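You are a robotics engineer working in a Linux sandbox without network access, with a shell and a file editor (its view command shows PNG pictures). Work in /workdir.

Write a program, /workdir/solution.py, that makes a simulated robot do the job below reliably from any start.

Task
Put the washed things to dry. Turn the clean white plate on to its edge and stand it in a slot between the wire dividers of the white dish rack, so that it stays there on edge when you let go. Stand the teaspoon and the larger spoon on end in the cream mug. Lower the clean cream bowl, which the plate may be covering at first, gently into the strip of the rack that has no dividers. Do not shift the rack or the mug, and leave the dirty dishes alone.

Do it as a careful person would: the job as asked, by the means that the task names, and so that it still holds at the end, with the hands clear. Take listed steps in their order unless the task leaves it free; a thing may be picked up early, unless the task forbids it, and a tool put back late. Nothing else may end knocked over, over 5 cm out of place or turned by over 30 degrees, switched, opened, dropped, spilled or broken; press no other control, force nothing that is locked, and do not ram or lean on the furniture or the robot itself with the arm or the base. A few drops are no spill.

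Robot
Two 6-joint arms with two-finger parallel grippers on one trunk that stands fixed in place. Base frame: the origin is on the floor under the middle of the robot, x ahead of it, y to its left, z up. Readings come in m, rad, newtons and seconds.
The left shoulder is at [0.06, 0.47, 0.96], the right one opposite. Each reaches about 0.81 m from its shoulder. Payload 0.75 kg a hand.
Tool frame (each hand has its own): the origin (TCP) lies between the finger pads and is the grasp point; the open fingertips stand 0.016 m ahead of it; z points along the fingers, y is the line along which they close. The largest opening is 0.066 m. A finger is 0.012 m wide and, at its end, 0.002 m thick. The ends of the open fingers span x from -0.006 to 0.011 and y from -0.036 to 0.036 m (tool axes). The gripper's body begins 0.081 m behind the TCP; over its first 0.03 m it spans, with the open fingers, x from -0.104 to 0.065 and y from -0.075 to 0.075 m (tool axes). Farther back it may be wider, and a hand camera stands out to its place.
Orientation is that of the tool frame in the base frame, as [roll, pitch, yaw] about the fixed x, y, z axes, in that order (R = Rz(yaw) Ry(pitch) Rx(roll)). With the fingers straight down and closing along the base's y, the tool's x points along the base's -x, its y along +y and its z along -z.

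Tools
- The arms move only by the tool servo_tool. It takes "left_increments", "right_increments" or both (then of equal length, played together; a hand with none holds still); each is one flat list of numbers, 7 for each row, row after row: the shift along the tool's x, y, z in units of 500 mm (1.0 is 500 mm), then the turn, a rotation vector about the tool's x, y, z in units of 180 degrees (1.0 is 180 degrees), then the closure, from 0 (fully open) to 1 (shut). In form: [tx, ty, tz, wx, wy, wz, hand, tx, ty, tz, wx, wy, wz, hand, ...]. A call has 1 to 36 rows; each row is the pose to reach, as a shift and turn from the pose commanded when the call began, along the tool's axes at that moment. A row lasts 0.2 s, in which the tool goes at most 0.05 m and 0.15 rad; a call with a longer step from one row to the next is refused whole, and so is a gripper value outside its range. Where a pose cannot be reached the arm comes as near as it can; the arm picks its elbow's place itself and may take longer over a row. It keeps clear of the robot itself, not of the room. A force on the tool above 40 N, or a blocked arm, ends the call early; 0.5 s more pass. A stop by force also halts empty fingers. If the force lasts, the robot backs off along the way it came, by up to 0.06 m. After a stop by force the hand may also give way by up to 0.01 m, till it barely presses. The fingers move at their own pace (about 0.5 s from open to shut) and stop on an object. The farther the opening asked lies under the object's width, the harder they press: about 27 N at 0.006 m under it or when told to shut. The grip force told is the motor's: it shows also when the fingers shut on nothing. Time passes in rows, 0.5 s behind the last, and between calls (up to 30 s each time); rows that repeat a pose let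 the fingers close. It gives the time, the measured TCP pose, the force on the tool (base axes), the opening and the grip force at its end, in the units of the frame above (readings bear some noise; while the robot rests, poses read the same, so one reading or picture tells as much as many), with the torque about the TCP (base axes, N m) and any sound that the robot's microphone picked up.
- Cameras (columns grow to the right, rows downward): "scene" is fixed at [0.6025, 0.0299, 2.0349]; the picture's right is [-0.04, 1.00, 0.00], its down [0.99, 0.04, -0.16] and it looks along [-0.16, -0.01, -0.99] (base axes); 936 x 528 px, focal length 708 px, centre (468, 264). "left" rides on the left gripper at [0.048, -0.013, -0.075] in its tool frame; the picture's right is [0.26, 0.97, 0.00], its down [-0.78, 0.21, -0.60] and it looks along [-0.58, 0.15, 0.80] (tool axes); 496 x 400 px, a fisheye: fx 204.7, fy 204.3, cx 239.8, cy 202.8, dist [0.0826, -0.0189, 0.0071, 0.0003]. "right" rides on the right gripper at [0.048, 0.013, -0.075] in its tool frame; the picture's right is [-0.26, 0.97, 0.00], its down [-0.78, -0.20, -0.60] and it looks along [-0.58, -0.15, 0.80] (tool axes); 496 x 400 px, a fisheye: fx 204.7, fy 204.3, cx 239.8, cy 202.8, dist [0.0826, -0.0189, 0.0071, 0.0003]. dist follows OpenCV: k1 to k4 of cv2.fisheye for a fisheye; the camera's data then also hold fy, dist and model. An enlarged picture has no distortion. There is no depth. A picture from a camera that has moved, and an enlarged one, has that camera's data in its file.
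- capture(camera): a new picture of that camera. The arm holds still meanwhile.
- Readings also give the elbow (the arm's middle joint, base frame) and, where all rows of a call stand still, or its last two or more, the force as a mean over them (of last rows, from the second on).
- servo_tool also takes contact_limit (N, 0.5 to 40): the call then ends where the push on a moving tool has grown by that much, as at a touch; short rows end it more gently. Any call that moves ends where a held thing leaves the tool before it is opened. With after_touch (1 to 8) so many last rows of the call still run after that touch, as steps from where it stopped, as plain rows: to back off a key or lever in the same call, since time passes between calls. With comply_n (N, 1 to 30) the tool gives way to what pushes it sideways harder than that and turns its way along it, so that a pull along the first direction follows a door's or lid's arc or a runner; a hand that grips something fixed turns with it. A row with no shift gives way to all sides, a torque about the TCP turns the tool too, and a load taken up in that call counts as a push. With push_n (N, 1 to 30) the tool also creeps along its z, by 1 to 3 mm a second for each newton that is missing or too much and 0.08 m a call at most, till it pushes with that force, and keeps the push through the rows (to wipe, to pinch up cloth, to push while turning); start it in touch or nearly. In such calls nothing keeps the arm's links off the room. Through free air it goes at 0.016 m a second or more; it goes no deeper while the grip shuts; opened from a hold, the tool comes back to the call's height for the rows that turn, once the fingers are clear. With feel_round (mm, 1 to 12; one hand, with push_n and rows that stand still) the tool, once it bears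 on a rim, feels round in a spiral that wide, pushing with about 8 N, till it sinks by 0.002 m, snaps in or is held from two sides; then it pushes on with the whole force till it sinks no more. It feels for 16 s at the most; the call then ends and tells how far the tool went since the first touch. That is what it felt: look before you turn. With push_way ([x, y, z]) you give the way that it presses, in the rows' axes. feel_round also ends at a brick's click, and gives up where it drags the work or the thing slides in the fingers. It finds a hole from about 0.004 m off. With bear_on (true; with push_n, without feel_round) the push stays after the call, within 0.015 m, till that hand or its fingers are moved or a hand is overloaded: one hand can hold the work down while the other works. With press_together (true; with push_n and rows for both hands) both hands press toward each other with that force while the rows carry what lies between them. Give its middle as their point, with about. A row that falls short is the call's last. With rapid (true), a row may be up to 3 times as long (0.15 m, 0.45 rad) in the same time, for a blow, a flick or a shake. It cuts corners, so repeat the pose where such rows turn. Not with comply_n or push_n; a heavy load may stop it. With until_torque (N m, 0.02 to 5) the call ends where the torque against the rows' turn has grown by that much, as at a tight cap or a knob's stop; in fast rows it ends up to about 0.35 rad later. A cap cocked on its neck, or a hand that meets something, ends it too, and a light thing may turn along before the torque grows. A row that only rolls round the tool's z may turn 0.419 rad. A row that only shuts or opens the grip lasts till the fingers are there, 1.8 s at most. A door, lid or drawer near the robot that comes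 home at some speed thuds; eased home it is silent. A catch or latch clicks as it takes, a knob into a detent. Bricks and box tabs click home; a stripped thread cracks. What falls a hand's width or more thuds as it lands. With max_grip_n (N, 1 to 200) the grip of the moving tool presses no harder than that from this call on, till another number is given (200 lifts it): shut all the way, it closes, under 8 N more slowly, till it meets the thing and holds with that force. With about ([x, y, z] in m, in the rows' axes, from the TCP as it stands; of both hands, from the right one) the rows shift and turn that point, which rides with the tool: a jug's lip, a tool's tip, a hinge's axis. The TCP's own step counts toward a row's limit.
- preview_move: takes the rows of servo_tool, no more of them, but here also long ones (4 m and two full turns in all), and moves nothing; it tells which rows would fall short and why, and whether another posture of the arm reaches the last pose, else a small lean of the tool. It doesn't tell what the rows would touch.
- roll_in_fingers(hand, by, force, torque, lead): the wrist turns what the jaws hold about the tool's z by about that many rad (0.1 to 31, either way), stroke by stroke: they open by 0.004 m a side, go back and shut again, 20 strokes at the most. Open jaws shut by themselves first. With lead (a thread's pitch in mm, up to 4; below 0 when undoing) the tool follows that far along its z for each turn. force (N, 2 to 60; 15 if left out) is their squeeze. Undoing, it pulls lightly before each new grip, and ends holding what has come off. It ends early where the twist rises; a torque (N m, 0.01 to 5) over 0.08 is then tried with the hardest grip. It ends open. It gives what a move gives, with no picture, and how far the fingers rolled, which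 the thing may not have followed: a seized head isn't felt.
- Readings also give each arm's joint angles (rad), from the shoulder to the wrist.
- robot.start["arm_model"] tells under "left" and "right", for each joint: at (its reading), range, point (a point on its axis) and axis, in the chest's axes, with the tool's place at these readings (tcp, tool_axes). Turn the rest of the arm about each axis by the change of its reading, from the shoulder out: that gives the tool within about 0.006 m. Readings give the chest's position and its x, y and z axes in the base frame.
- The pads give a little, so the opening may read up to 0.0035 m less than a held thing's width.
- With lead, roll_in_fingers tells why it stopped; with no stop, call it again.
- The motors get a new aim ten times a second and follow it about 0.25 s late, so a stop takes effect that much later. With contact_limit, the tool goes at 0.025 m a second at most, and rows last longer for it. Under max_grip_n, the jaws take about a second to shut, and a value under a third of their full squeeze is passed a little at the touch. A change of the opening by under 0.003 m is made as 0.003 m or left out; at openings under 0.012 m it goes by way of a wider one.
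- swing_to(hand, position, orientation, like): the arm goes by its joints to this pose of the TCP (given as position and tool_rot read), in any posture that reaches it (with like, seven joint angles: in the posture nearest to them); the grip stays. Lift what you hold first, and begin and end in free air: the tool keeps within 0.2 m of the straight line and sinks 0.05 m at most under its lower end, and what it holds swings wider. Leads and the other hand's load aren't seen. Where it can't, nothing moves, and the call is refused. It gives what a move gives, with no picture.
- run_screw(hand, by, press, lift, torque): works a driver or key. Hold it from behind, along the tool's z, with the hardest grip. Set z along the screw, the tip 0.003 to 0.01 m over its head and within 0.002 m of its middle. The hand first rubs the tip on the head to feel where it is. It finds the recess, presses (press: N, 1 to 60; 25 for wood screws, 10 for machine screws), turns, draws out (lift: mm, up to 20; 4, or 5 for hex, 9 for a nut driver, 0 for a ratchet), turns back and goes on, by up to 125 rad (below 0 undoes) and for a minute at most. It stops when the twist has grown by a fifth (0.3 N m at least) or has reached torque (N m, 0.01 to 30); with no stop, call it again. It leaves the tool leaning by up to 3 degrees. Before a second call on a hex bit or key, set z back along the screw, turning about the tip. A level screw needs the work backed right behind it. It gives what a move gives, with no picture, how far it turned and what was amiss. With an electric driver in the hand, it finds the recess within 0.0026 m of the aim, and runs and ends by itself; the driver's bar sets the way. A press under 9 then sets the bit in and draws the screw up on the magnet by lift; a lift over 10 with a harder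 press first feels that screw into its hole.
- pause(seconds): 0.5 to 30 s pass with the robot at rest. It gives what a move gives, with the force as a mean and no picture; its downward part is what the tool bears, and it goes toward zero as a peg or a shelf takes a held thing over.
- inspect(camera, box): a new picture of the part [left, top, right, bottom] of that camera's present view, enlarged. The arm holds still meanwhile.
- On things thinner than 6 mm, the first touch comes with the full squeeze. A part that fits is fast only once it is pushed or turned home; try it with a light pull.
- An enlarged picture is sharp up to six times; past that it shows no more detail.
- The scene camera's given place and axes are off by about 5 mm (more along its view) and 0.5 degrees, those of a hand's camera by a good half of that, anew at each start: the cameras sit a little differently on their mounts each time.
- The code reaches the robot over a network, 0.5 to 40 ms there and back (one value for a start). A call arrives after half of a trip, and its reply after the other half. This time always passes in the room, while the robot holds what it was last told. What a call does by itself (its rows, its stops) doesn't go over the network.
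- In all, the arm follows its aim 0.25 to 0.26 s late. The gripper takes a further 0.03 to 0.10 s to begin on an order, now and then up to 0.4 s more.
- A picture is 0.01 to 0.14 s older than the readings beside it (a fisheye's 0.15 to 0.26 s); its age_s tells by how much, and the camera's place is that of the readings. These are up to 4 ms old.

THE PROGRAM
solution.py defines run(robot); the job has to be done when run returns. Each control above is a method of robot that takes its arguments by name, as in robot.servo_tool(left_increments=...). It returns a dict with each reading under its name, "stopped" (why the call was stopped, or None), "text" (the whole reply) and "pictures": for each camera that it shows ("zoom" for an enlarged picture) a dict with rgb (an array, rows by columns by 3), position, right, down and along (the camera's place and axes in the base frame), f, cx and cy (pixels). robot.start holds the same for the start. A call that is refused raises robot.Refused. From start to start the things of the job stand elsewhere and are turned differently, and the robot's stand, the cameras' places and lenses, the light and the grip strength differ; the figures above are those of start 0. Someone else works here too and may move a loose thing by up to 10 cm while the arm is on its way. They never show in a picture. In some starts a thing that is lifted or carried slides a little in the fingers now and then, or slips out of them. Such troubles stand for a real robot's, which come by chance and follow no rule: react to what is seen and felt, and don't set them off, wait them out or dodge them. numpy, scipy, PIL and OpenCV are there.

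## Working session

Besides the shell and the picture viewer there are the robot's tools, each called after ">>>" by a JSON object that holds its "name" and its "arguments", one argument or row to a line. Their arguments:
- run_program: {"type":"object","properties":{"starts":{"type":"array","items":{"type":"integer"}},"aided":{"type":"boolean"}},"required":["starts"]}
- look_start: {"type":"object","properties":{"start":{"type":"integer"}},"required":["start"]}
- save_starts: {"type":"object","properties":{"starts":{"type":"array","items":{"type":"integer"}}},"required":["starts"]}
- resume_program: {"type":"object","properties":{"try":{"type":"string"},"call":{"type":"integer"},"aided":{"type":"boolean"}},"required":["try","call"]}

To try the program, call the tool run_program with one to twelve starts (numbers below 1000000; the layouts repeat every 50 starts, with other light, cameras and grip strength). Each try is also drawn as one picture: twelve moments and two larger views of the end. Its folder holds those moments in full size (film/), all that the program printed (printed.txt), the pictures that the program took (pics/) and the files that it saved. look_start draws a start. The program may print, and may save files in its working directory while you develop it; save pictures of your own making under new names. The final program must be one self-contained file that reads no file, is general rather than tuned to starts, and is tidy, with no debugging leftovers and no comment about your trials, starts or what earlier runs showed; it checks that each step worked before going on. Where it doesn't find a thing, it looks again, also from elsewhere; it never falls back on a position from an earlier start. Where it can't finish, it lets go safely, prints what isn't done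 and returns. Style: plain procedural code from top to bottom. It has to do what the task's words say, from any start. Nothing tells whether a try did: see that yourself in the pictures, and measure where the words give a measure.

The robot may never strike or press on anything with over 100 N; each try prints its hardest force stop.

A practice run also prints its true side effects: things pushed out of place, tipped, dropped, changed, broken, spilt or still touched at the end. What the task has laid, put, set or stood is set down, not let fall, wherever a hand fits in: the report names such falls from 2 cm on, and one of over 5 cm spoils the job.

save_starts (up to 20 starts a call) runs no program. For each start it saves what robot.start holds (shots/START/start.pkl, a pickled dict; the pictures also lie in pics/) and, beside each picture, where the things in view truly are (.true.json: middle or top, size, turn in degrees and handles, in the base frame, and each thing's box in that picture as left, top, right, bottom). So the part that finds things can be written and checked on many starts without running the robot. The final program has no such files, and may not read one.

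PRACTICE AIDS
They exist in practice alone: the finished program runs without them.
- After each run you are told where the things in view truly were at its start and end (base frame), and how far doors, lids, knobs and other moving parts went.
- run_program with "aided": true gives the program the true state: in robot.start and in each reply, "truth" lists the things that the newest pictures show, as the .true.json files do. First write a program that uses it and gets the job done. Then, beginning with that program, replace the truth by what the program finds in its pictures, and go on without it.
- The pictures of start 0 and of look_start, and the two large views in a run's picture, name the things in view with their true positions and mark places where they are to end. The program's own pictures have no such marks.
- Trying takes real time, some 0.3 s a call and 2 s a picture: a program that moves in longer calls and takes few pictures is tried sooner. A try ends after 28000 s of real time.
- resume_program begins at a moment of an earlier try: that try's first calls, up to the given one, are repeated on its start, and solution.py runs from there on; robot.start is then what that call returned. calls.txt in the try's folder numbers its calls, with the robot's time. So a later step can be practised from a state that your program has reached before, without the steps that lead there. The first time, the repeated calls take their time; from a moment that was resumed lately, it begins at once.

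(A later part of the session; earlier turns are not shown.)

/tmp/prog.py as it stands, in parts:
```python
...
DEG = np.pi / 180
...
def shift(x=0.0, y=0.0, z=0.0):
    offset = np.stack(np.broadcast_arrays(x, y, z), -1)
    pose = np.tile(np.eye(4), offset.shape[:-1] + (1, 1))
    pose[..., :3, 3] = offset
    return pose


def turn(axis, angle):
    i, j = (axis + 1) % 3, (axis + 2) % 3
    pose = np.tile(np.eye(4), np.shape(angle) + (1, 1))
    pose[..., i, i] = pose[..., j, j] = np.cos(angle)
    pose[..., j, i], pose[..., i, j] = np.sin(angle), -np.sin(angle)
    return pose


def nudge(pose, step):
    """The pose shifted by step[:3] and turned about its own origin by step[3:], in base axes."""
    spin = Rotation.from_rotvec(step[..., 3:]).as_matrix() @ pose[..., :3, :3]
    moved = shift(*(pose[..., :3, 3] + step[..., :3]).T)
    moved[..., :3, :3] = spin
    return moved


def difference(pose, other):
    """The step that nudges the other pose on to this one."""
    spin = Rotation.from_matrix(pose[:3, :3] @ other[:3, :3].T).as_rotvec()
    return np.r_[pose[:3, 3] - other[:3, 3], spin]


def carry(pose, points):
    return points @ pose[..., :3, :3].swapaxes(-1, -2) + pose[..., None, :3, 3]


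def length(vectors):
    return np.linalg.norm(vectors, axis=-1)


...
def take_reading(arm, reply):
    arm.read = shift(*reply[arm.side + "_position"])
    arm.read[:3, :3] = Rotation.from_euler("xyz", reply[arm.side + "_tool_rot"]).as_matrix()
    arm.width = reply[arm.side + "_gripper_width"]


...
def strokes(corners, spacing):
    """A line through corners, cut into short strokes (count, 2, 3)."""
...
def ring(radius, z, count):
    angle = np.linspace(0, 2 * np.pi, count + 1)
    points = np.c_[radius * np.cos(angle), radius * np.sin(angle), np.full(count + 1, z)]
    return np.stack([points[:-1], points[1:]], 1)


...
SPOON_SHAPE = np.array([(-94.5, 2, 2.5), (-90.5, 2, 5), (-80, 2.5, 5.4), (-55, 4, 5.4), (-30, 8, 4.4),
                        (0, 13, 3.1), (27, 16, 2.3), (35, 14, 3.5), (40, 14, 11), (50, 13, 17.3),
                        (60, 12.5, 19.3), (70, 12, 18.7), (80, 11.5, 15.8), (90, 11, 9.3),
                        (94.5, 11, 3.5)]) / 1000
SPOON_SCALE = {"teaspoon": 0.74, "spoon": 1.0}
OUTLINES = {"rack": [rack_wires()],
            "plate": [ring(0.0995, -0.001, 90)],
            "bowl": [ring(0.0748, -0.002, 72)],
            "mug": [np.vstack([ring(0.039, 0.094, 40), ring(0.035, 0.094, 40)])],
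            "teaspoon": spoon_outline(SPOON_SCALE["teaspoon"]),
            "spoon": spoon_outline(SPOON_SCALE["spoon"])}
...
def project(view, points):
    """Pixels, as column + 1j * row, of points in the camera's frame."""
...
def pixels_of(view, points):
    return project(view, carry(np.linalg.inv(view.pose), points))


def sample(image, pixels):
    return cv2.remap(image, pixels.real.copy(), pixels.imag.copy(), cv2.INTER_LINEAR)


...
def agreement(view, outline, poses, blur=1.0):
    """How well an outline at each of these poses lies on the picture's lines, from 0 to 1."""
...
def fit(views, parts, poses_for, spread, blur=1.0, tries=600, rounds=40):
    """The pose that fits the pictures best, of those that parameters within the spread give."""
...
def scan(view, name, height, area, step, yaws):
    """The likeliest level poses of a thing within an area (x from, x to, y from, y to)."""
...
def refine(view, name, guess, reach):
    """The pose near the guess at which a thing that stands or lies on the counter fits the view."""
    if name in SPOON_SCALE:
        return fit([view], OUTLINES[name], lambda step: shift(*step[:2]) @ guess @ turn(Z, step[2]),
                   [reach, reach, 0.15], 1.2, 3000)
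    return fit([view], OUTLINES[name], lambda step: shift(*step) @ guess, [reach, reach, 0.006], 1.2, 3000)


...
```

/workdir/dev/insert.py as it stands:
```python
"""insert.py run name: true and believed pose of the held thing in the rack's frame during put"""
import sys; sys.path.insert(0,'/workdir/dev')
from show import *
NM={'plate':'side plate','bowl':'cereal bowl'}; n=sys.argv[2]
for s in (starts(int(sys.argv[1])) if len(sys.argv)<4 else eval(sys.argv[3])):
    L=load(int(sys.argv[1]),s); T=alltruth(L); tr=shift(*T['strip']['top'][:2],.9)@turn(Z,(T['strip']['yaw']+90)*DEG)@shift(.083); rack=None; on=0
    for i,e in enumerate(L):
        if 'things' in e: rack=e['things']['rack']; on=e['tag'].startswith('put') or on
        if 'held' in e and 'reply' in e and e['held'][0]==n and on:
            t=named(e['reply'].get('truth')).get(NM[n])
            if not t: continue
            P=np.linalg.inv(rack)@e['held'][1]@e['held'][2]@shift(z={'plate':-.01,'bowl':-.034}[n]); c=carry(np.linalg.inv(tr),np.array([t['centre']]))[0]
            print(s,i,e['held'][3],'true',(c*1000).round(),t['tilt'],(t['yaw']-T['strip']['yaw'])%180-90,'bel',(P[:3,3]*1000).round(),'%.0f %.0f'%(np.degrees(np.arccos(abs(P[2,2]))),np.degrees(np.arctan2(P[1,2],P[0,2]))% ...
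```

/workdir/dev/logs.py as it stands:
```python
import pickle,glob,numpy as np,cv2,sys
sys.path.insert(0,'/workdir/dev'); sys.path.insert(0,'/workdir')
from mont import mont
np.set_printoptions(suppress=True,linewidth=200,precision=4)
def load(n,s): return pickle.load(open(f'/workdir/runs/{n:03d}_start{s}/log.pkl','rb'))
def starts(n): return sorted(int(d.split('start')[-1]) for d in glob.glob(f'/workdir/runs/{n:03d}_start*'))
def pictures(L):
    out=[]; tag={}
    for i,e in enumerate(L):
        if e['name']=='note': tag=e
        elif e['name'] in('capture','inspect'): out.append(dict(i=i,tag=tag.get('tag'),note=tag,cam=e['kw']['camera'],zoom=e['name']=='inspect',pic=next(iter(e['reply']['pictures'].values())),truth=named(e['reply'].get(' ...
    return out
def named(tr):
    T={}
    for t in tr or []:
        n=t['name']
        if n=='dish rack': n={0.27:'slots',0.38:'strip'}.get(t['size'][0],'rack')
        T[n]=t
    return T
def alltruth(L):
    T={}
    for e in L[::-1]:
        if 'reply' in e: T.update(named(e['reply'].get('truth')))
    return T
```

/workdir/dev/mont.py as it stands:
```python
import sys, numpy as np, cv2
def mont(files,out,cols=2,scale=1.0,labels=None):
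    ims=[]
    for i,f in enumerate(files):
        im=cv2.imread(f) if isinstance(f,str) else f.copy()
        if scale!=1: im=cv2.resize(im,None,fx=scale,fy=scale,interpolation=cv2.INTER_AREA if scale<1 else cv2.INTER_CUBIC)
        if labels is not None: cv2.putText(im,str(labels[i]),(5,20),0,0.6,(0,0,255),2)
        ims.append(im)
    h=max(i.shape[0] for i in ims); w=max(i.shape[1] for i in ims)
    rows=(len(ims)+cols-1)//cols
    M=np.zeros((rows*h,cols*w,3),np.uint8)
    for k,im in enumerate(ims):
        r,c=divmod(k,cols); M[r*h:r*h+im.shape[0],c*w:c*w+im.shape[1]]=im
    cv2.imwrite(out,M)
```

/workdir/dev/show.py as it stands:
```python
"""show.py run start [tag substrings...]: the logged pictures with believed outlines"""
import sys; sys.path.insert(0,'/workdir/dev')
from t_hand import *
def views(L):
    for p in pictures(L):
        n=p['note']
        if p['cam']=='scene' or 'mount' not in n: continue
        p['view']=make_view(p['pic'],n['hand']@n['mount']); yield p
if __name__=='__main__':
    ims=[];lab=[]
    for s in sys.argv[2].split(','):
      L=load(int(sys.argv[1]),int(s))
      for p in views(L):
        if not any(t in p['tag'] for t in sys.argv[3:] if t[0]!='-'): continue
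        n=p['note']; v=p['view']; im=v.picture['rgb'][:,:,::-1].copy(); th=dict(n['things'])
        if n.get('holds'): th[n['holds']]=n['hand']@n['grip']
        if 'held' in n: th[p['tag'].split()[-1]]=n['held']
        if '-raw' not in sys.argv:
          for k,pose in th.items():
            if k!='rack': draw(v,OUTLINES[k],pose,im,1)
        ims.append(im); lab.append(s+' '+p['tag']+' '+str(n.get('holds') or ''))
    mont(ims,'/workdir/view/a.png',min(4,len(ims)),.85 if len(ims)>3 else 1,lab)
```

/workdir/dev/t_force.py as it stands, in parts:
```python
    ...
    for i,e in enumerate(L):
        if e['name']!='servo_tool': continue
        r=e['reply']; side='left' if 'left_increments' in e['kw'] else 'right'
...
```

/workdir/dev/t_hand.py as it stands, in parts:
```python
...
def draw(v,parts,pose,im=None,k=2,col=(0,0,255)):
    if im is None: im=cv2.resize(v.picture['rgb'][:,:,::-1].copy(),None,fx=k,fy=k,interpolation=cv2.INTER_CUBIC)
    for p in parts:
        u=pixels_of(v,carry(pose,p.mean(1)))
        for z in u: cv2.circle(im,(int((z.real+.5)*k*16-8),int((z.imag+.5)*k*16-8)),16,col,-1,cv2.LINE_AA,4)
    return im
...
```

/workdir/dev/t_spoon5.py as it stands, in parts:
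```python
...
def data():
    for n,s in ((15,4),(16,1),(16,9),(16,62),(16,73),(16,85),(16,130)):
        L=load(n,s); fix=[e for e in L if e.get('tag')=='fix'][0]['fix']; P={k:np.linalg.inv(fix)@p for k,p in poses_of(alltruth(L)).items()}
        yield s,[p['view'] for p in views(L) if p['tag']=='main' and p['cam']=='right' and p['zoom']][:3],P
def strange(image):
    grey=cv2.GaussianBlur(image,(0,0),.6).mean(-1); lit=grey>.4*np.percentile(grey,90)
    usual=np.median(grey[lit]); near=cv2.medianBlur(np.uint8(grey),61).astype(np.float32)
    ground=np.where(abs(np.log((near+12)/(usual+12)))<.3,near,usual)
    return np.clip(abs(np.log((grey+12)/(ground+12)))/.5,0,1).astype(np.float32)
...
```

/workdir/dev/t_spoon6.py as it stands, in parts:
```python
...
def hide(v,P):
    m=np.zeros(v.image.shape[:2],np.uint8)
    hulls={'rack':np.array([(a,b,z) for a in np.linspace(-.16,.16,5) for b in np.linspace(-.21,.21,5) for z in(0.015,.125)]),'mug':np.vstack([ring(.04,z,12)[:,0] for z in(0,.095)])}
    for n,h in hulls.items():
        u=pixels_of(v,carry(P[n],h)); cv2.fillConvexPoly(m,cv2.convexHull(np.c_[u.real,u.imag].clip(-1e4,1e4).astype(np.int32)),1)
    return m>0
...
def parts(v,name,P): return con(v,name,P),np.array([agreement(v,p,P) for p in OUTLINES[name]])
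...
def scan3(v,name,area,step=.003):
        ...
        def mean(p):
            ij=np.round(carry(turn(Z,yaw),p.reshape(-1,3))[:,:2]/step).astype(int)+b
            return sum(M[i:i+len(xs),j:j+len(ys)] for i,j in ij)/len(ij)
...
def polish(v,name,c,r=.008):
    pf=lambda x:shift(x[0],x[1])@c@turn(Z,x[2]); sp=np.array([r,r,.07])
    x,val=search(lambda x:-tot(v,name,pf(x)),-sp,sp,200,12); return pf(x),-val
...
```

```bash
cd /workdir/dev && cat > /tmp/a.py <<'E'
import sys; sys.path.insert(0,'/workdir/dev')
from t_spoon6 import *
rows=[]
for s,V,P in data():
    if s not in(4,1,73): continue
    for v in V: v.S=np.where(hide(v,P),1,strange(v.image)).astype(np.float32)
    for name in SPOON_SCALE:
        row=[]
        for v in V[1:]:
            c,sc=polish(v,name,P[name],.015); print(s,name,round(sc,2),np.round(parts(v,name,c),2).ravel())
            G=np.meshgrid(np.arange(-.11,.11,.0005),np.arange(-.03,.03,.0005)); al,h,w=SPOON_SHAPE.T*SPOON_SCALE[name]
            u=pixels_of(v,carry(c,np.dstack([*G,np.interp(G[0],al,h)]).reshape(-1,3))).reshape(G[0].shape)
            im=sample(v.image,u)[:,:,::-1].astype(np.uint8).copy(); M=np.dstack([sample(v.S,u)*255]*3).astype(np.uint8)
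            for p in np.vstack(OUTLINES[name]).mean(1): cv2.circle(im,(int(p[0]/.0005+220),int(p[1]/.0005+60)),1,(0,0,255),-1)
            row+=[im,M]
        rows.append(np.hstack(row))
cv2.imwrite('/workdir/view/a.png',np.vstack(rows))
E
python3 /tmp/a.py
```

```text
4 teaspoon 0.52 [0.61 0.7  0.44 0.42]
4 teaspoon 0.48 [0.51 0.61 0.45 0.37]
4 spoon 0.44 [0.71 0.39 0.56 0.36]
4 spoon 0.44 [0.66 0.46 0.58 0.32]
1 teaspoon 0.36 [0.35 0.6  0.3  0.37]
1 teaspoon 0.35 [0.26 0.61 0.4  0.32]
1 spoon 0.44 [0.66 0.46 0.51 0.34]
1 spoon 0.44 [0.51 0.43 0.47 0.4 ]
73 teaspoon 0.62 [0.76 0.74 0.6  0.5 ]
73 teaspoon 0.52 [0.8  0.58 0.51 0.4 ]
73 spoon 0.47 [0.71 0.47 0.56 0.39]
73 spoon 0.46 [0.69 0.57 0.56 0.3 ]
```

View /workdir/view/a.png

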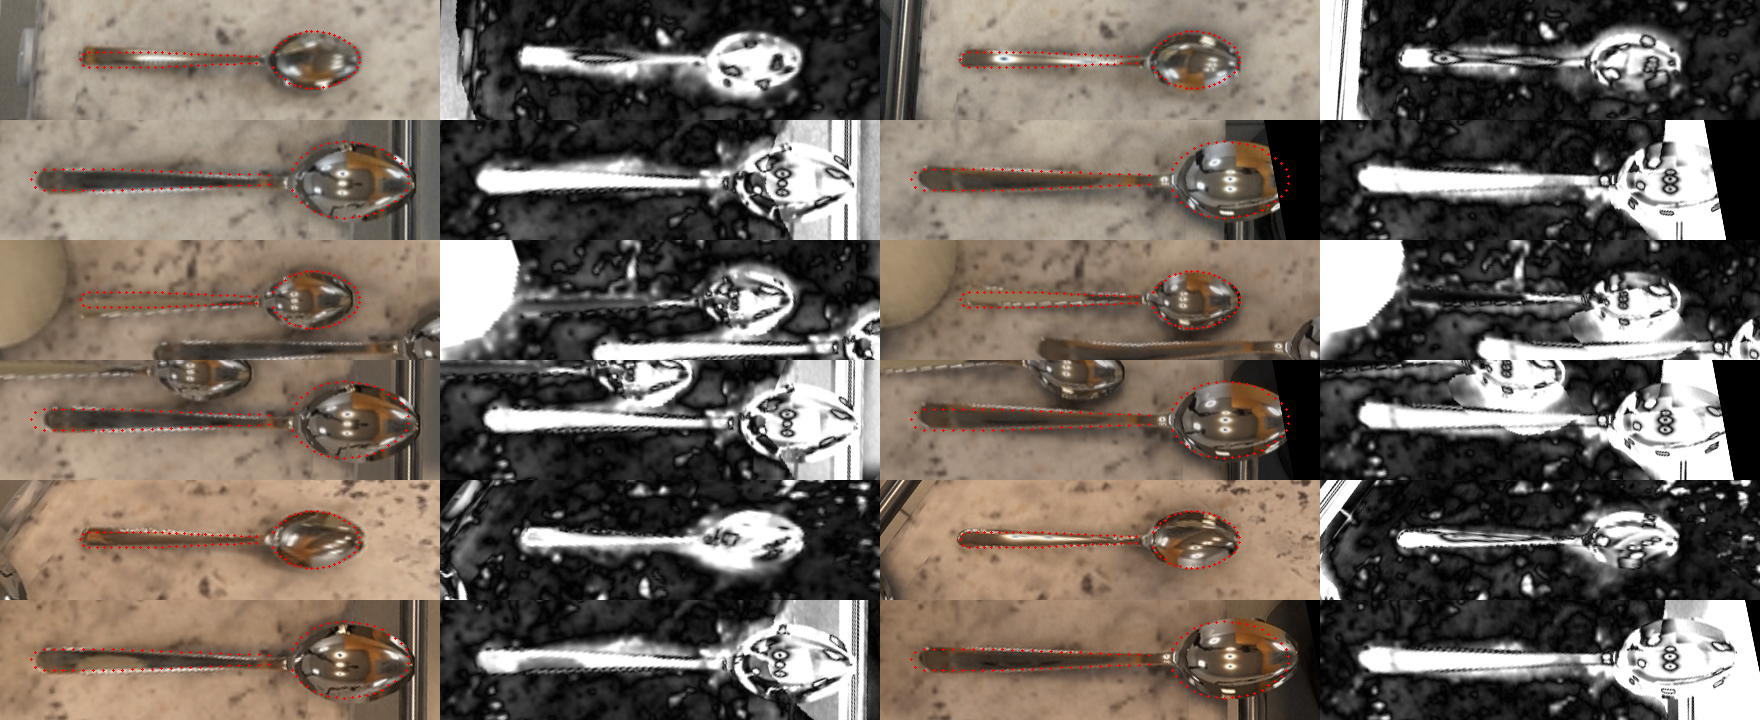

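```bash
cd /workdir/dev && cat > /tmp/a.py <<'E'
import sys; sys.path.insert(0,'/workdir/dev')
import t_spoon6 as m
from t_spoon6 import *
def probes2(k,ri=.85,ro=.004):
    al,h,w=SPOON_SHAPE.T*k
    s=np.linspace(al[1],al[6],24); H=np.stack([np.c_[s,a*np.interp(s,al,w)+b,np.interp(s,al,h)] for a,b in((-1,-.005),(-.5,0),(.5,0),(1,.005))],1)
    t=np.linspace(0,2*np.pi,24,endpoint=False)+.13
    B=np.stack([np.c_[k*.065+(k*.029*a+b)*np.cos(t),(k*.019*a+b)*np.sin(t),0*t+.012*k] for a,b in((.45,0),(ri,0),(1,ro))],1)
    return H,B
PR2={n:probes2(k) for n,k in SPOON_SCALE.items()}
def feats(v,name,poses):
    tc=(np.linalg.inv(v.pose)@poses).reshape(-1,4,4)
    H,B=[1-sample(1-v.S,project(v,carry(tc,p.reshape(-1,3)))).reshape(len(tc),*p.shape[:2]) for p in PR2[name]]
    H=H.reshape(len(tc),3,8,4); h=H[...,1:3].max(-1).mean(-1)-H[...,::3].mean(2).max(-1)
    b=B[...,:2].mean(1).min(-1)-np.sort(B[...,2],-1)[:,:12].mean(-1)
    return h,b,np.array([agreement(v,p,poses) for p in OUTLINES[name]])
def A(v,name,P):
    h,b,e=feats(v,name,P); t=np.array([(h.mean(-1)+h.min(-1))/2,b]); return (t.mean(0)+t.min(0))/2
def B(v,name,P):
    h,b,e=feats(v,name,P); t=(np.array([(h.mean(-1)+h.min(-1))/2,b])+e)/2; return (t.mean(0)+t.min(0))/2
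def C(v,name,P):
    h,b,e=feats(v,name,P); t=np.c_[h,b]; return (t.mean(-1)+t.min(-1)+e.mean(0))/3
def Dd(v,name,P):
    h,b,e=feats(v,name,P); t=np.c_[h,b,b]; return (t.mean(-1)+t.min(-1)+e.mean(0)+e.min(0))/4
DATA=list(data())
for s,V,P in DATA:
    for v in V: v.S=np.where(hide(v,P),1,strange(v.image)).astype(np.float32); v.C={n:scan3(v,n,(.2,.7,-.62,-.12)) for n in SPOON_SCALE}
for f in (m.tot,A,B,C,Dd):
    m.tot=f; print(f.__name__,end=' ')
    for s,V,P in DATA:
        for name in SPOON_SCALE:
            c0=P[name]; R=[]; ok=lambda c:length(difference(c,c0)[:2])<.025 and abs(difference(c,c0)[5])<.2
            for v in V:
                for c in v.C[name]:
                    c,_=polish(v,name,c); sc=np.array([polish(u,name,c)[1] for u in V]); R.append((c,np.sort(sc)[-2:].mean()))
            print('%.0f/%.0f'%(100*max([r[1] for r in R if ok(r[0])]+[0]),100*max(r[1] for r in R if not ok(r[0]))),end=' ')
        print('',end='| ')
    print()
E
python3 /tmp/a.py
```

```text
tot 54/40 44/41 | 45/41 44/28 | 50/44 49/46 | 50/45 48/37 | 58/44 47/47 | 55/43 50/45 | 60/43 49/43 | 
A 63/58 62/45 | 46/49 55/39 | 66/58 66/44 | 48/56 67/58 | 71/62 71/57 | 69/62 67/49 | 71/60 65/45 | 
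B 51/41 46/34 | 43/42 45/37 | 49/43 50/37 | 46/40 48/37 | 58/45 50/37 | 56/44 50/36 | 58/44 48/33 | 
C 52/49 54/36 | 42/49 47/38 | 57/51 56/39 | 43/48 56/47 | 64/52 57/47 | 61/52 59/41 | 65/52 56/41 | 
Dd 49/42 47/31 | 42/37 45/29 | 49/44 51/32 | 43/39 49/36 | 59/45 49/34 | 56/44 52/33 | 59/45 49/33 | 
```

```bash
cd /workdir/dev && cat > /tmp/a.py <<'E'
import sys; sys.path.insert(0,'/workdir/dev')
from t_spoon6 import *
row=[]
for s,V,P in data():
    if s not in(1,62,85): continue
    for v in V[:2]:
        c,sc=refine(v,'mug',P['mug'],.015); print(s,sc,difference(c,P['mug'])[:3],np.degrees(np.arctan2(c[1,0],c[0,0])))
        G=np.meshgrid(np.arange(0,.1,.0004),np.arange(.12,-.01,-.0004))
        im=sample(v.image,pixels_of(v,carry(c,np.dstack([G[0],0*G[0],G[1]]).reshape(-1,3))).reshape(G[0].shape))[:,:,::-1].astype(np.uint8).copy()
        for x in np.arange(0,.1,.01):
            for z in np.arange(0,.12,.01): cv2.circle(im,(int(x/.0004),int((.12-z)/.0004)),1,(0,0,255),-1)
        t=np.linspace(-1.4,1.4,12)
        for x,z in zip(.039+.033*np.cos(t),.05+.028*np.sin(t)): cv2.circle(im,(int(x/.0004),int((.12-z)/.0004)),2,(255,0,0),-1)
        row.append(im)
cv2.imwrite('/workdir/view/a.png',np.hstack(row))
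E
python3 /tmp/a.py
```

```text
1 0.7152392 [-0.0029 -0.0024  0.0059] -89.5030875138651
1 0.64784175 [-0.0047 -0.0037  0.0048] -89.5030875138651
62 0.7191744 [-0.0091  0.0075  0.006 ] -75.38650597884924
62 0.74849594 [-0.0116  0.0061  0.0028] -75.38650597884924
85 0.7451747 [-0.0056  0.001   0.006 ] -89.763858281901
85 0.70014477 [-0.0078  0.0005  0.005 ] -89.763858281901
```

View /workdir/view/a.png

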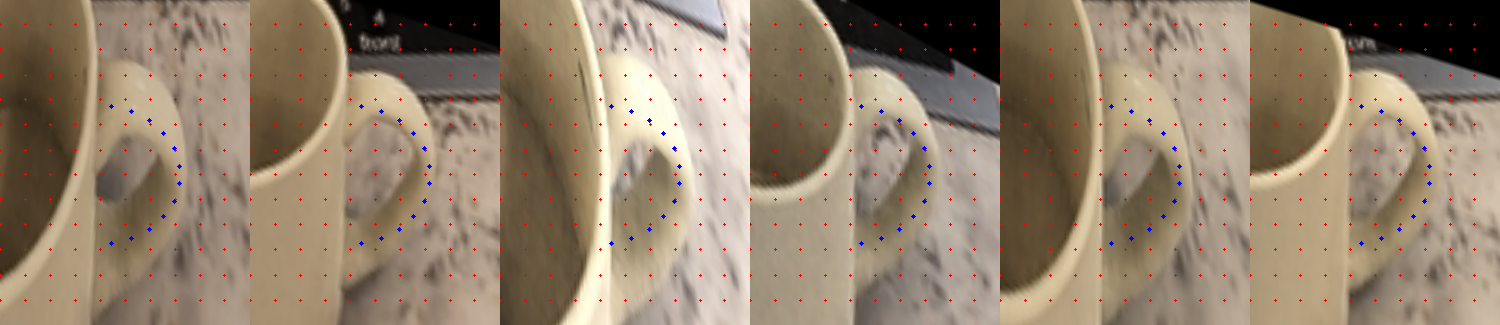

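```bash
cd /workdir/dev && cat > /tmp/a.py <<'E'
import sys; sys.path.insert(0,'/workdir/dev')
from t_spoon6 import *
arc=np.array([(.045,.083),(.055,.082),(.066,.072),(.071,.055),(.066,.04)])
H=np.vstack([strokes(np.insert(arc,1,y,axis=1),.003) for y in(-.007,.007)]); C=strokes(np.insert(arc,1,0,axis=1),.003)[:,0]
yaws=np.arange(0,360,3)*DEG
for s,V,P in data():
    E=[];K=[]
    for v in V:
        cs=scan(v,'mug',.9,(.25,.72,-.6,-.15),.003,[0]); R=sorted((refine(v,'mug',c,.01) for c in cs),key=lambda r:-r[1]); c,sc=R[0]
        print('%.2f/%.2f %s'%(sc,max([r[1] for r in R if length(difference(r[0],c)[:2])>.02]+[0]),(difference(c,P['mug'])[:2]*1000).round()),end=' ')
        if length(difference(c,P['mug'])[:2])>.03: continue
        T=c@turn(Z,yaws); E.append(agreement(v,H,T))
        L=np.log(cv2.GaussianBlur(v.image,(0,0),1)+12); y=L[...,1]-L[...,2]
        m=np.median(sample(y,pixels_of(v,carry(c,ring(.03,.08,20)[:,0]))[None])); g=np.median(y); like=np.clip((y-g)/(m-g),0,1)
        u=pixels_of(v,carry(c,np.vstack([ring(.042,z,16)[:,0] for z in(0,.095)]))); cv2.fillConvexPoly(like,cv2.convexHull(np.c_[u.real,u.imag].astype(np.int32)),.5)
        K.append(sample(like,pixels_of(v,carry(T,C))).mean(-1))
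    t=np.arctan2(P['mug'][1,0],P['mug'][0,0]); w=lambda a:(np.degrees(a-t)+180)%360-180
    E,K=np.mean(E,0),np.mean(K,0); far=abs(w(yaws))>30
    print('| %d true %.0f edge %.0f %.2f/%.2f colour %.0f %.2f/%.2f'%(s,t/DEG,w(yaws[E.argmax()]),E.max(),E[far].max(),w(yaws[K.argmax()]),K.max(),K[far].max()))
E
python3 /tmp/a.py
```

```text
0.76/0.23 [-6.  3.] 0.57/0.22 [-2.  2.] 0.71/0.36 [-9.  6.] | 4 true -175 edge 1 0.46/0.08 colour -5 0.56/0.40
0.71/0.33 [-3. -2.] 0.65/0.25 [-5. -4.] 0.75/0.28 [-5. -4.] | 1 true -90 edge 3 0.38/0.12 colour -3 0.56/0.53
0.73/0.38 [-4.  3.] 0.26/0.25 [-335.  -25.] 0.60/0.36 [-0.  8.] | 9 true -94 edge 1 0.19/0.08 colour -101 0.52/0.52
0.72/0.34 [-9.  7.] 0.75/0.27 [-11.   6.] 0.75/0.39 [-13.  13.] | 62 true -75 edge 0 0.39/0.07 colour -3 0.59/0.35
0.72/0.26 [-6.  1.] 0.24/0.23 [-162.   -5.] 0.71/0.21 [-6.  4.] | 73 true -73 edge 1 0.25/0.11 colour -125 0.38/0.38
0.75/0.23 [-6.  1.] 0.70/0.30 [-8.  0.] 0.76/0.21 [-7.  2.] | 85 true -90 edge 3 0.35/0.05 colour -3 0.60/0.41
0.70/0.38 [-6.  4.] 0.16/0.15 [-208.  -85.] 0.72/0.28 [-10.   6.] | 130 true -74 edge 2 0.24/0.10 colour -4 0.47/0.36
```

```bash
cd /workdir && python3 dev/insert.py 16 bowl "[73]" | cut -c1-100; python3 dev/insert.py 15 bowl | cut -c1-100; python3 - <<'E'
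import sys; sys.path.insert(0,'/workdir/dev')
from show import *
ims=[];lab=[]
for n,s in ((15,4),(16,73)):
    V=[p for p in views(load(n,s)) if p['tag']=='main' and p['zoom']][3:]
    for p in V: ims.append(cv2.resize(p['view'].picture['rgb'][:,:,::-1],(440,400))); lab.append(str(s))
mont(ims,'/workdir/view/a.png',4,1,lab)
E
```

```text
73 167 slide true [ 75. 355.  47.] 6 84.0 bel [ 73. 362.  50.] 3 80 F [1.0, -0.2, -12.8]
73 168 slide true [ 82. 353. 109.] 3 84.0 bel [ 79. 359. 112.] 0 -45 F [1.9, 0.1, -12.4]
73 169 travel true [ 78. 158. 282.] 10 51.0 bel [ 75. 165. 286.] 13 66 F [-15.5, 8.3, -17.8]
73 170 travel true [-54. -66. 182.] 4 8.0 bel [-56. -60. 188.] 1 72 F [-15.6, 17.6, -15.5]
73 171 travel true [-71. -83. 163.] 5 4.0 bel [-74. -79. 169.] 1 6 F [-15.9, 19.2, -16.4]
73 178 slide true [-82. -85. 159.] 5 2.0 bel [-74. -86. 156.] 2 30 F [20.4, -25.1, 10.5]
73 179 slide true [-85. -80. 183.] 2 2.0 bel [-76. -81. 180.] 0 23 F [12.8, -15.4, 3.2]
73 180 slide true [-87. -73. 112.] 3 2.0 bel [-78. -75. 109.] 0 70 F [16.4, -19.9, 4.3]
73 181 slide true [-86. -75. 116.] 2 2.0 bel [-77. -77. 113.] 0 21 F [-4.0, 5.5, -9.9]
73 182 slide true [-85. -76. 118.] 2 2.0 bel [-77. -79. 115.] 1 46 F [-8.4, 11.6, -10.7]
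73 183 slide true [-84. -78. 117.] 2 2.0 bel [-76. -81. 115.] 1 40 F [-13.2, 17.9, -11.9]
73 184 slide true [-74. -80.  68.] 20 7.0 bel [-79. -86.  65.] 2 32 F [4.2, -7.6, 10.0]
73 187 set_grip true [-75. -78.  67.] 22 8.0 bel [-77. -83.  61.] 1 22 F [-2.2, 0.4, 1.9]
```

View /workdir/view/a.png

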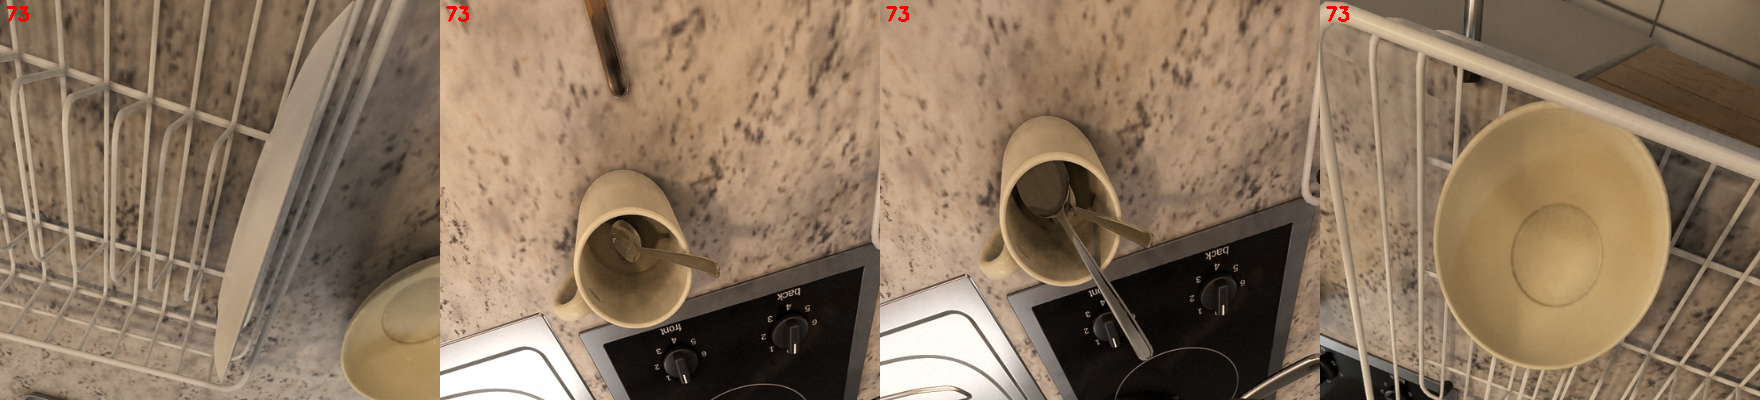

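```bash
cd /workdir && cat > dev/t_grip.py <<'E'
import sys,time; sys.path.insert(0,'/workdir/dev')
from show import *
NM={'plate':'side plate','bowl':'cereal bowl'}
def direct(p):
    n=p['note']; hand=n['hand']; v=p['view']; rack=n['things']['rack']
    seen,sc=fit([v],OUTLINES['rack'],lambda step:hand@np.linalg.inv(nudge(hand,step.T))@rack,[.02]*3+[.04]*3,1.5,12000,100)
    hand=rack@np.linalg.inv(seen)@hand; v.pose=hand@n['mount']; return hand
def cases():
  for n,s in ((15,4),(16,1),(16,9),(16,62),(16,73),(16,85),(16,130)):
    L=load(n,s); T=alltruth(L); V=[p for p in views(L) if p['tag']=='put']
    for i,p in enumerate(V):
        name=p['note']['holds']
        if name in NM and NM[name] in p['truth']:
            T=p['truth'] if 'strip' in p['truth'] else T
            tr=shift(*T['strip']['top'][:2],.9)@turn(Z,(T['strip']['yaw']+90)*DEG)@shift(.083); t=p['truth'][NM[name]]
            yield s,name,p,V[i+1],carry(np.linalg.inv(tr),np.array([t['centre']]))[0],t['tilt'],(t['yaw']-T['strip']['yaw'])%180-90
def err(P,name,rack,c,tilt,yaw):
    P=np.linalg.inv(rack)@P@shift(z={'plate':-.01,'bowl':-.034}[name])
    return '%s %3.0f %3.0f'%(((P[:3,3]-c)*1000).round(),np.degrees(np.arccos(P[2,2]))-tilt,(np.degrees(np.arctan2(P[1,2],P[0,2]))%180-90-yaw)*(name=='plate'))
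if __name__=='__main__':
  for s,name,p,q,c,tilt,yaw in cases():
    hand=direct(p); direct(q); g=p['note']['grip']; rack=p['note']['things']['rack']; print(s,name,tilt,'nom',err(hand@g,name,rack,c,tilt,yaw),end='')
    for V,b in(([p['view'],q['view']],1.2),([p['view'],q['view']],.8),([p['view']],.8)):
        P,sc=fit(V,OUTLINES[name],lambda step:hand@nudge(np.eye(4),step.T)@g,[.015,.004,.015,.1,.7,.1],b,8000,80); print(' | %.2f'%sc,err(P,name,rack,c,tilt,yaw),end='')
    print()
E
python3 dev/t_grip.py
```

```text
4 plate 89 nom [ 4. -2. -2.]   1  -1 | 0.27 [20. -8. 16.]   4  -4 | 0.26 [19. -8. 16.]   4  -4 | 0.54 [-30.  -7. -16.]   4  -3Traceback (most recent call last):
  File "/workdir/dev/t_grip.py", line 21, in <module>
    for s,name,p,q,c,tilt,yaw in cases():
                                 ~~~~~^^
  File "/workdir/dev/t_grip.py", line 16, in cases
    yield s,name,p,V[i+1],carry(np.linalg.inv(tr),np.array([t['centre']]))[0],t['tilt'],(t['yaw']-T['strip']['yaw'])%180-90
                   ~^^^^^
IndexError: list index out of range
```

```bash
cd /workdir && sed -i 's/for n,s in ((15,4),(16,1),(16,9),(16,62),(16,73),(16,85),(16,130)):\n    L=load(n,s); T=alltruth/X/' dev/t_grip.py && sed -i "s/in ((15,4),(16,1),(16,9)/in ((16,1),(16,9)/" dev/t_grip.py && python3 dev/t_grip.py
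```

```text
1 plate 86 nom [-10.   6.   6.]   3   3 | 0.35 [-2. -0. -1.]  -1   2 | 0.37 [-2. -0. -0.]  -1   2 | 0.43 [ 26.  -2. -16.]  -0   2
9 plate 89 nom [ 6. -2. -3.]  -0  -1 | 0.32 [ -1. -11.   2.]   3  -6 | 0.34 [-7.  5. -0.]  -1  -2 | 0.52 [ 13. -11.  12.]   3  -5
62 plate 87 nom [15. -1.  0.]   1   2 | 0.37 [-2.  5. -2.]  -2   0 | 0.41 [-2.  4. -2.]   0   0 | 0.58 [27. -5. 12.]   3  -1
73 plate 89 nom [ 6. -1. -6.]   1  -1 | 0.40 [-1.  7. -3.]  -1  -2 | 0.40 [-0.  8. -2.]  -1  -2 | 0.53 [17. -5. 14.]   4  -3
73 bowl 5 nom [10. -5.  8.]  -1   0 | 0.51 [ 6. -5.  1.]   2   0 | 0.54 [ 7. -5.  1.]   2   0 | 0.56 [10. -6. -1.]  -0   0
85 plate 86 nom [-47.   9.  15.]   6  10 | 0.31 [-2. -1.  5.]   1   0 | 0.33 [-2. -1.  4.]   0   0 | 0.39 [ -6.   3. -11.]  -1   1
130 plate 89 nom [ 8. -1. -2.]  -0  -1 | 0.40 [-3.  6. -2.]  -1  -2 | 0.40 [-3.  6. -1.]  -2  -2 | 0.52 [17. -9. 16.]   3  -5
```

```bash
cd /workdir && cat > /tmp/a.py <<'E'
import sys; sys.path.insert(0,'/workdir/dev')
from t_grip import *
ims=[]
for s,name,p,q,c,tilt,yaw in cases():
    if name!='plate': continue
    hand=direct(p); direct(q); g=p['note']['grip']; rack=p['note']['things']['rack']; print(s,name,tilt,'nom',err(hand@g,name,rack,c,tilt,yaw),end='')
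    for sp,b in(([.015,1e-4,.015,.08,.7,.04],1.2),([.015,1e-4,.015,.08,.7,.04],.8),([.015,1e-4,.015,.08,.7,1e-3],.8)):
        P,sc=fit([p['view'],q['view']],OUTLINES[name],lambda step:hand@nudge(np.eye(4),step.T)@g,sp,b,8000,80); print(' | %.2f'%sc,err(P,name,rack,c,tilt,yaw),end='')
    d=difference(np.linalg.inv(hand)@P@np.linalg.inv(g),np.eye(4)); print((d[:3]*1000).round(),(d[3:]/DEG).round())
    im=draw(p['view'],OUTLINES['plate'],P,k=3); ims.append(im[:700,560:1000] if s!=85 else im[:700,420:860])
cv2.imwrite('/workdir/view/a.png',cv2.resize(np.hstack(ims),None,fx=.7,fy=.7,interpolation=cv2.INTER_AREA))
E
python3 /tmp/a.py
```

```text
1 plate 86 nom [-10.   6.   6.]   3   3 | 0.34 [-0. -0. -1.]  -1   2 | 0.37 [-0.  0. -0.]  -1   2 | 0.36 [-1.  0. -0.]  -0   3[ 3. -0. -0.] [-3.  5. -0.]
9 plate 89 nom [ 6. -2. -3.]  -0  -1 | 0.31 [-1.  2. -1.]  -1   1 | 0.33 [-2.  1. -0.]  -0   1 | 0.33 [-1.  2. -1.]  -1   1[12.  0. -4.] [-1. -4. -0.]
62 plate 87 nom [15. -1.  0.]   1   2 | 0.37 [-1.  6. -2.]  -2   2 | 0.39 [-2.  4. -0.]  -1  -0 | 0.39 [-3.  4. -1.]  -1  -0[ 2.  0. -8.] [-1.  9.  0.]
73 plate 89 nom [ 6. -1. -6.]   1  -1 | 0.36 [-4.  3.  1.]   1   0 | 0.38 [-3.  3. -0.]   1   1 | 0.38 [-3.  3.  0.]   1   1[15. -0. -8.] [-1. -5.  0.]
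85 plate 86 nom [-47.   9.  15.]   6  10 | 0.30 [-3.  0.  6.]   0   1 | 0.32 [-3.  0.  6.]   0   1 | 0.31 [-3. -0.  6.]   0   1[ 7.  0. -6.] [  2. -33.  -0.]
130 plate 89 nom [ 8. -1. -2.]  -0  -1 | 0.35 [-3.  5. -1.]  -2  -0 | 0.36 [-2.  2.  0.]  -0   1 | 0.35 [-2.  2.  0.]  -0   0[14. -0. -6.] [-1. -4. -0.]
```

View /workdir/view/a.png

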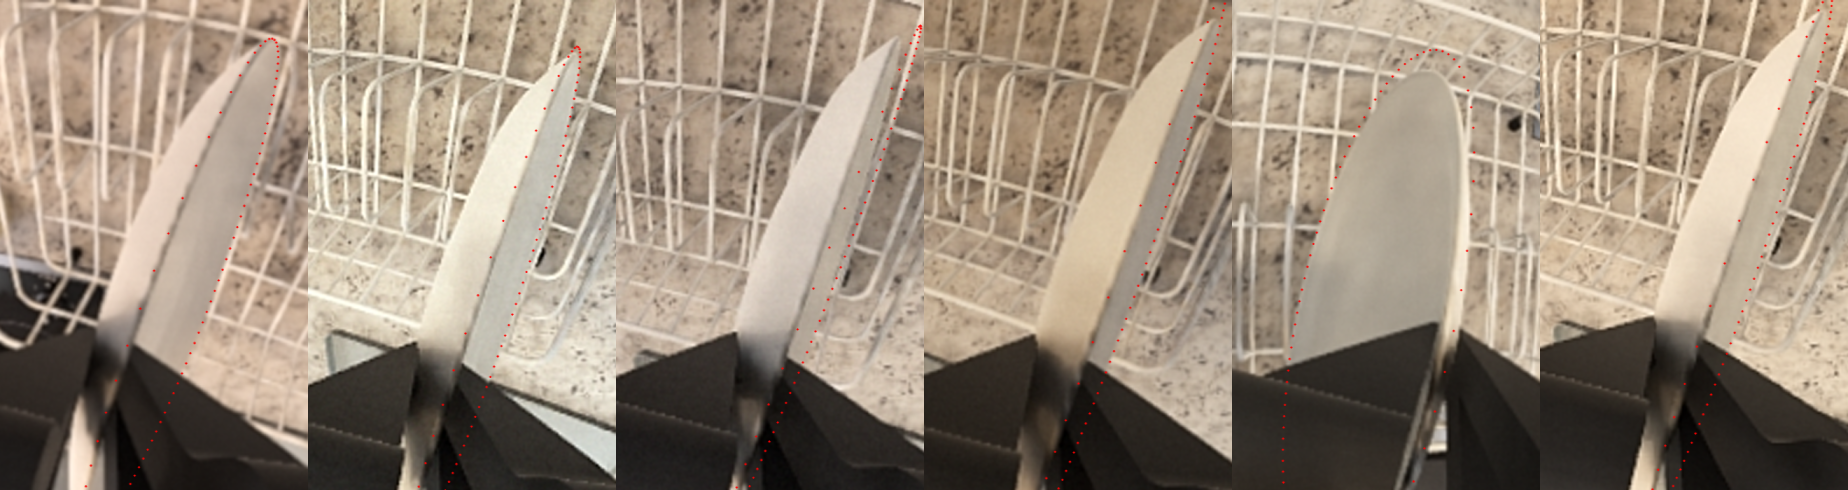

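```bash
cd /workdir && python3 - <<'E'
import sys,re; sys.path.insert(0,'/workdir/dev')
from logs import *
seen={}
for n in (11,12,13,14,15,16):
  for s in starts(n):
    try: L=load(n,s)
    except Exception: continue
    for e in L:
        if 'reply' in e and e['name']=='servo_tool':
            for line in e['reply']['text'].split('\n'):
                if not re.match(r'(time|left_|right_|chest|truth)',line):
                    k=re.sub(r'[-\d.]+','#',line)[:60]
                    if k not in seen: seen[k]=1; print(n,s,repr(e['reply']['stopped'])[:30],'|',line[:330])
print(L[-1]['reply'].keys() if 'reply' in L[-1] else '')
E
```

```text
11 4 None | left joints allow a turn about the tool's z of: [3.665, -2.443]
11 4 None | right joints allow a turn about the tool's z of: [2.443, -3.491]
14 22 None | right hand out of reach, approached as far as the arm can: row 6 (row 6: the arm can't take that pose from this posture; short by 0.005 m and 0.07 rad)
14 22 'stopped in row 10 (right hand | the right wrist leant on something, up to 58 N
14 22 'stopped in row 10 (right hand | hardest press of base, trunk or arm so far: 37 N
14 22 'stopped in row 10 (right hand | stops so far: 1
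14 22 'stopped in row 10 (right hand | stopped in row 10 (right hand): the arm was blocked (hand on something outside); the commanded pose is now the measured one
16 62 'stopped in row 4 (right hand) | stopped in row 4 (right hand): the held thing left the tool; the commanded pose is now the measured one
16 85 'stopped in row 8 (left hand): | stops so far: 1, the hardest at 40 N
16 85 'stopped in row 8 (left hand): | stopped in row 8 (left hand): the force on the tool passed its limit at 40 N (the readings are from after the stop); the commanded pose is now the measured one
dict_keys(['stopped', 'text', 'time', 'left_position', 'left_tool_rot', 'left_wrist_force', 'left_wrist_torque', 'left_gripper_width', 'left_finger_force', 'left_joint angles', 'left_elbow', 'right_position', 'right_tool_rot', 'right_wrist_force', 'right_wrist_torque', 'right_gripper_width', 'right_finger_force', 'right_joint angles', 'right_elbow', "right joints allow a turn about the tool's z of", 'chest position', 'chest axes', 'truth', 'pictures'])
```

```bash
cd /workdir && python3 - <<'E'
import sys,re; sys.path.insert(0,'/workdir/dev')
from show import *
L=load(14,22); aim=None; arm=SimpleNamespace(side='right'); take_reading(arm,L[0]['reply']); aim=arm.read
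for i,e in enumerate(L):
    if e['name']=='servo_tool' and 'right_increments' in e['kw']:
        r=np.reshape(e['kw']['right_increments'],(-1,7))[-1]; d=shift(*r[:3]*.5); d[:3,:3]=Rotation.from_rotvec(r[3:6]*np.pi).as_matrix(); aim=aim@d; take_reading(arm,e['reply'])
        m=difference(aim,arm.read); t=[l[:400] for l in e['reply']['text'].split('\n') if 'reach' in l]
        print(i,(m[:3]*1000).round(),(m[3:]/DEG).round(),t)
E
```

```text
102 [ 3.  1. -1.] [-0. -0.  0.] []
103 [ 3.  2. -6.] [-0.  1.  1.] []
104 [-1. -1. -2.] [-0.  1.  0.] []
105 [-1. -2. -1.] [0. 1. 0.] []
108 [ 4. -3.  4.] [1. 0. 0.] []
109 [ 5. -3.  1.] [0. 1. 0.] []
110 [ 3.  0. -0.] [0. 1. 0.] []
111 [1. 1. 5.] [1. 1. 1.] []
112 [0. 1. 5.] [1. 0. 0.] []
115 [-1. -4.  6.] [1. 1. 0.] []
116 [-1. -5. 13.] [ 2.  0. -0.] []
117 [ 0. -6. 12.] [ 2.  0. -0.] []
120 [ 4. -4.  6.] [1. 0. 0.] []
121 [-56.  12.  42.] [ -7. -62.   5.] ["right hand out of reach, approached as far as the arm can: row 6 (row 6: the arm can't take that pose from this posture; short by 0.005 m and 0.07 rad)"]
122 [ 4.  1. -2.] [ -7. -63.   5.] []
123 [129.  -9.  55.] [ -7. -62.   5.] []
124 [138.  -9.  64.] [ -7. -62.   5.] []
125 [147.   2. 304.] [ -6. -63.   6.] []
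126 [ 79.  16. 351.] [ -7. -63.   6.] []
127 [ 94.   4. 200.] [-34. -79.  33.] ['right hand out of reach, approached as far as the arm can: row 10 (row 10: joint 4 at its end (1 is at the shoulder); short by 0.009 m and 0.087 rad)']
128 [ 77. -84.  60.] [-56. -81.  75.] ['right hand out of reach, approached as far as the arm can: row 1 (row 1: joint 4 at its end (1 is at the shoulder); short by 0.004 m and 0.052 rad)']
129 [  1. -55.  88.] [-52. -13.  46.] ['right hand out of reach, approached as far as the arm can: row 1 (row 1: joint 4 at its end (1 is at the shoulder); short by 0.004 m and 0.035 rad)']
130 [ -8. -52.  82.] [-52. -13.  45.] []
131 [-126.   51.  -41.] [-53. -13.  45.] []
132 [-144.   89.  -55.] [-53. -13.  45.] []
133 [-123.    5.  -58.] [-53. -13.  44.] []
134 [-107. -175.  -96.] [-69.  -6.  46.] ['right hand out of reach, approached as far as the arm can: row 13 (row 13: the arm is stretched; short by 0.006 m and 0.035 rad)']
135 [ -74. -232.  -67.] [-79.  -6.  64.] ['right hand out of reach, approached as far as the arm can: row 14 (row 14: joint 6 at its end (1 is at the shoulder); short by 0.005 m and 0.087 rad)']
136 [ -43. -253.  -72.] [-88. -36. 119.] ['right hand out of reach, approached as far as the arm can: row 2 (row 2: joint 6 at its end (1 is at the shoulder); short by 0.003 m and 0.087 rad)']
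137 [  -0. -260.  -34.] [  78.   95. -110.] ['right hand out of reach, approached as far as the arm can: row 2 (row 2: joint 6 at its end (1 is at the shoulder); short by 0.001 m and 0.07 rad)']
138 [  47. -279.   19.] [ 71.  99. -53.] ['right hand out of reach, approached as far as the arm can: row 1 (row 1: joint 6 at its end (1 is at the shoulder); short by 0.004 m and 0.052 rad)']
139 [ -62. -238.  -48.] [ 71.  99. -54.] []
140 [-112. -176.    2.] [ 71. 100. -53.] []
141 [-171.  -81.  100.] [ 74. 101. -50.] ['right hand out of reach, approached as far as the arm can: row 13 (row 13: joint 4 at its end (1 is at the shoulder); short by 0.009 m and 0.052 rad)']
142 [-197.  -46.  114.] [ 22.  56. -43.] ['right hand out of reach, approached as far as the arm can: row 4 (row 4: joint 4 at its end (1 is at the shoulder); short by 0.003 m and 0.035 rad)']
143 [-250.  -17.  101.] [-19.  35. -34.] []
144 [-78.  84. 121.] [-18.  34. -34.] []
145 [-259.   27.  142.] [-20.  35. -34.] []
146 [-476.    5.  245.] [-20.  36. -35.] []
147 [-315.   51.  212.] [-20.  33. -33.] []
150 [-355.  -26.  149.] [-20.  34. -33.] []
151 [-206.  -30.   53.] [-20.  35. -33.] []
152 [-109.    6.   36.] [-20.  34. -33.] []
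153 [-191.   15.   94.] [-20.  35. -33.] []
154 [-208.   14.  104.] [-19.  35. -34.] []
157 [-53.  84.  96.] [-18.  34. -34.] []
158 [-53.  93. 104.] [-19.  35. -34.] []
159 [-193.   99.  186.] [-19.  35. -34.] []
160 [-220.  116.  218.] [-19.  35. -34.] []
163 [-61.  93. 104.] [-19.  35. -34.] []
164 [-109.   16.   50.] [-19.  35. -34.] []
165 [-181.    0.   70.] [-19.  35. -34.] []
166 [-182.   14.   87.] [-19.  35. -34.] []
169 [-140.   52.  123.] [-18.  34. -34.] []
170 [-137.   56.  125.] [-18.  34. -34.] []
173 [-193.   10.  109.] [-19.  34. -34.] []
174 [-108.  100.  141.] [-20.  34. -34.] []
175 [-50. 137. 141.] [-20.  34. -34.] []
176 [-182.   94.  170.] [-20.  34. -34.] []
177 [-292.   79.  220.] [-20.  34. -34.] []
180 [-247.   -2.  112.] [-19.  35. -34.] []
181 [-318.  -56.   95.] [-20.  35. -34.] []
182 [-398.  -97.  100.] [-19.  35. -33.] []
183 [-373.  -91.   90.] [-19.  35. -34.] []
184 [-332.  -58.   95.] [-20.  34. -34.] []
187 [-254.  -10.  123.] [-18.  33. -34.] []
188 [-117.   85.  148.] [-18.  34. -34.] []
191 [-271.   21.  162.] [-19.  34. -34.] []
192 [-359.   77.  260.] [-20.  34. -34.] []
193 [-368.  122.  308.] [-20.  34. -33.] []
```

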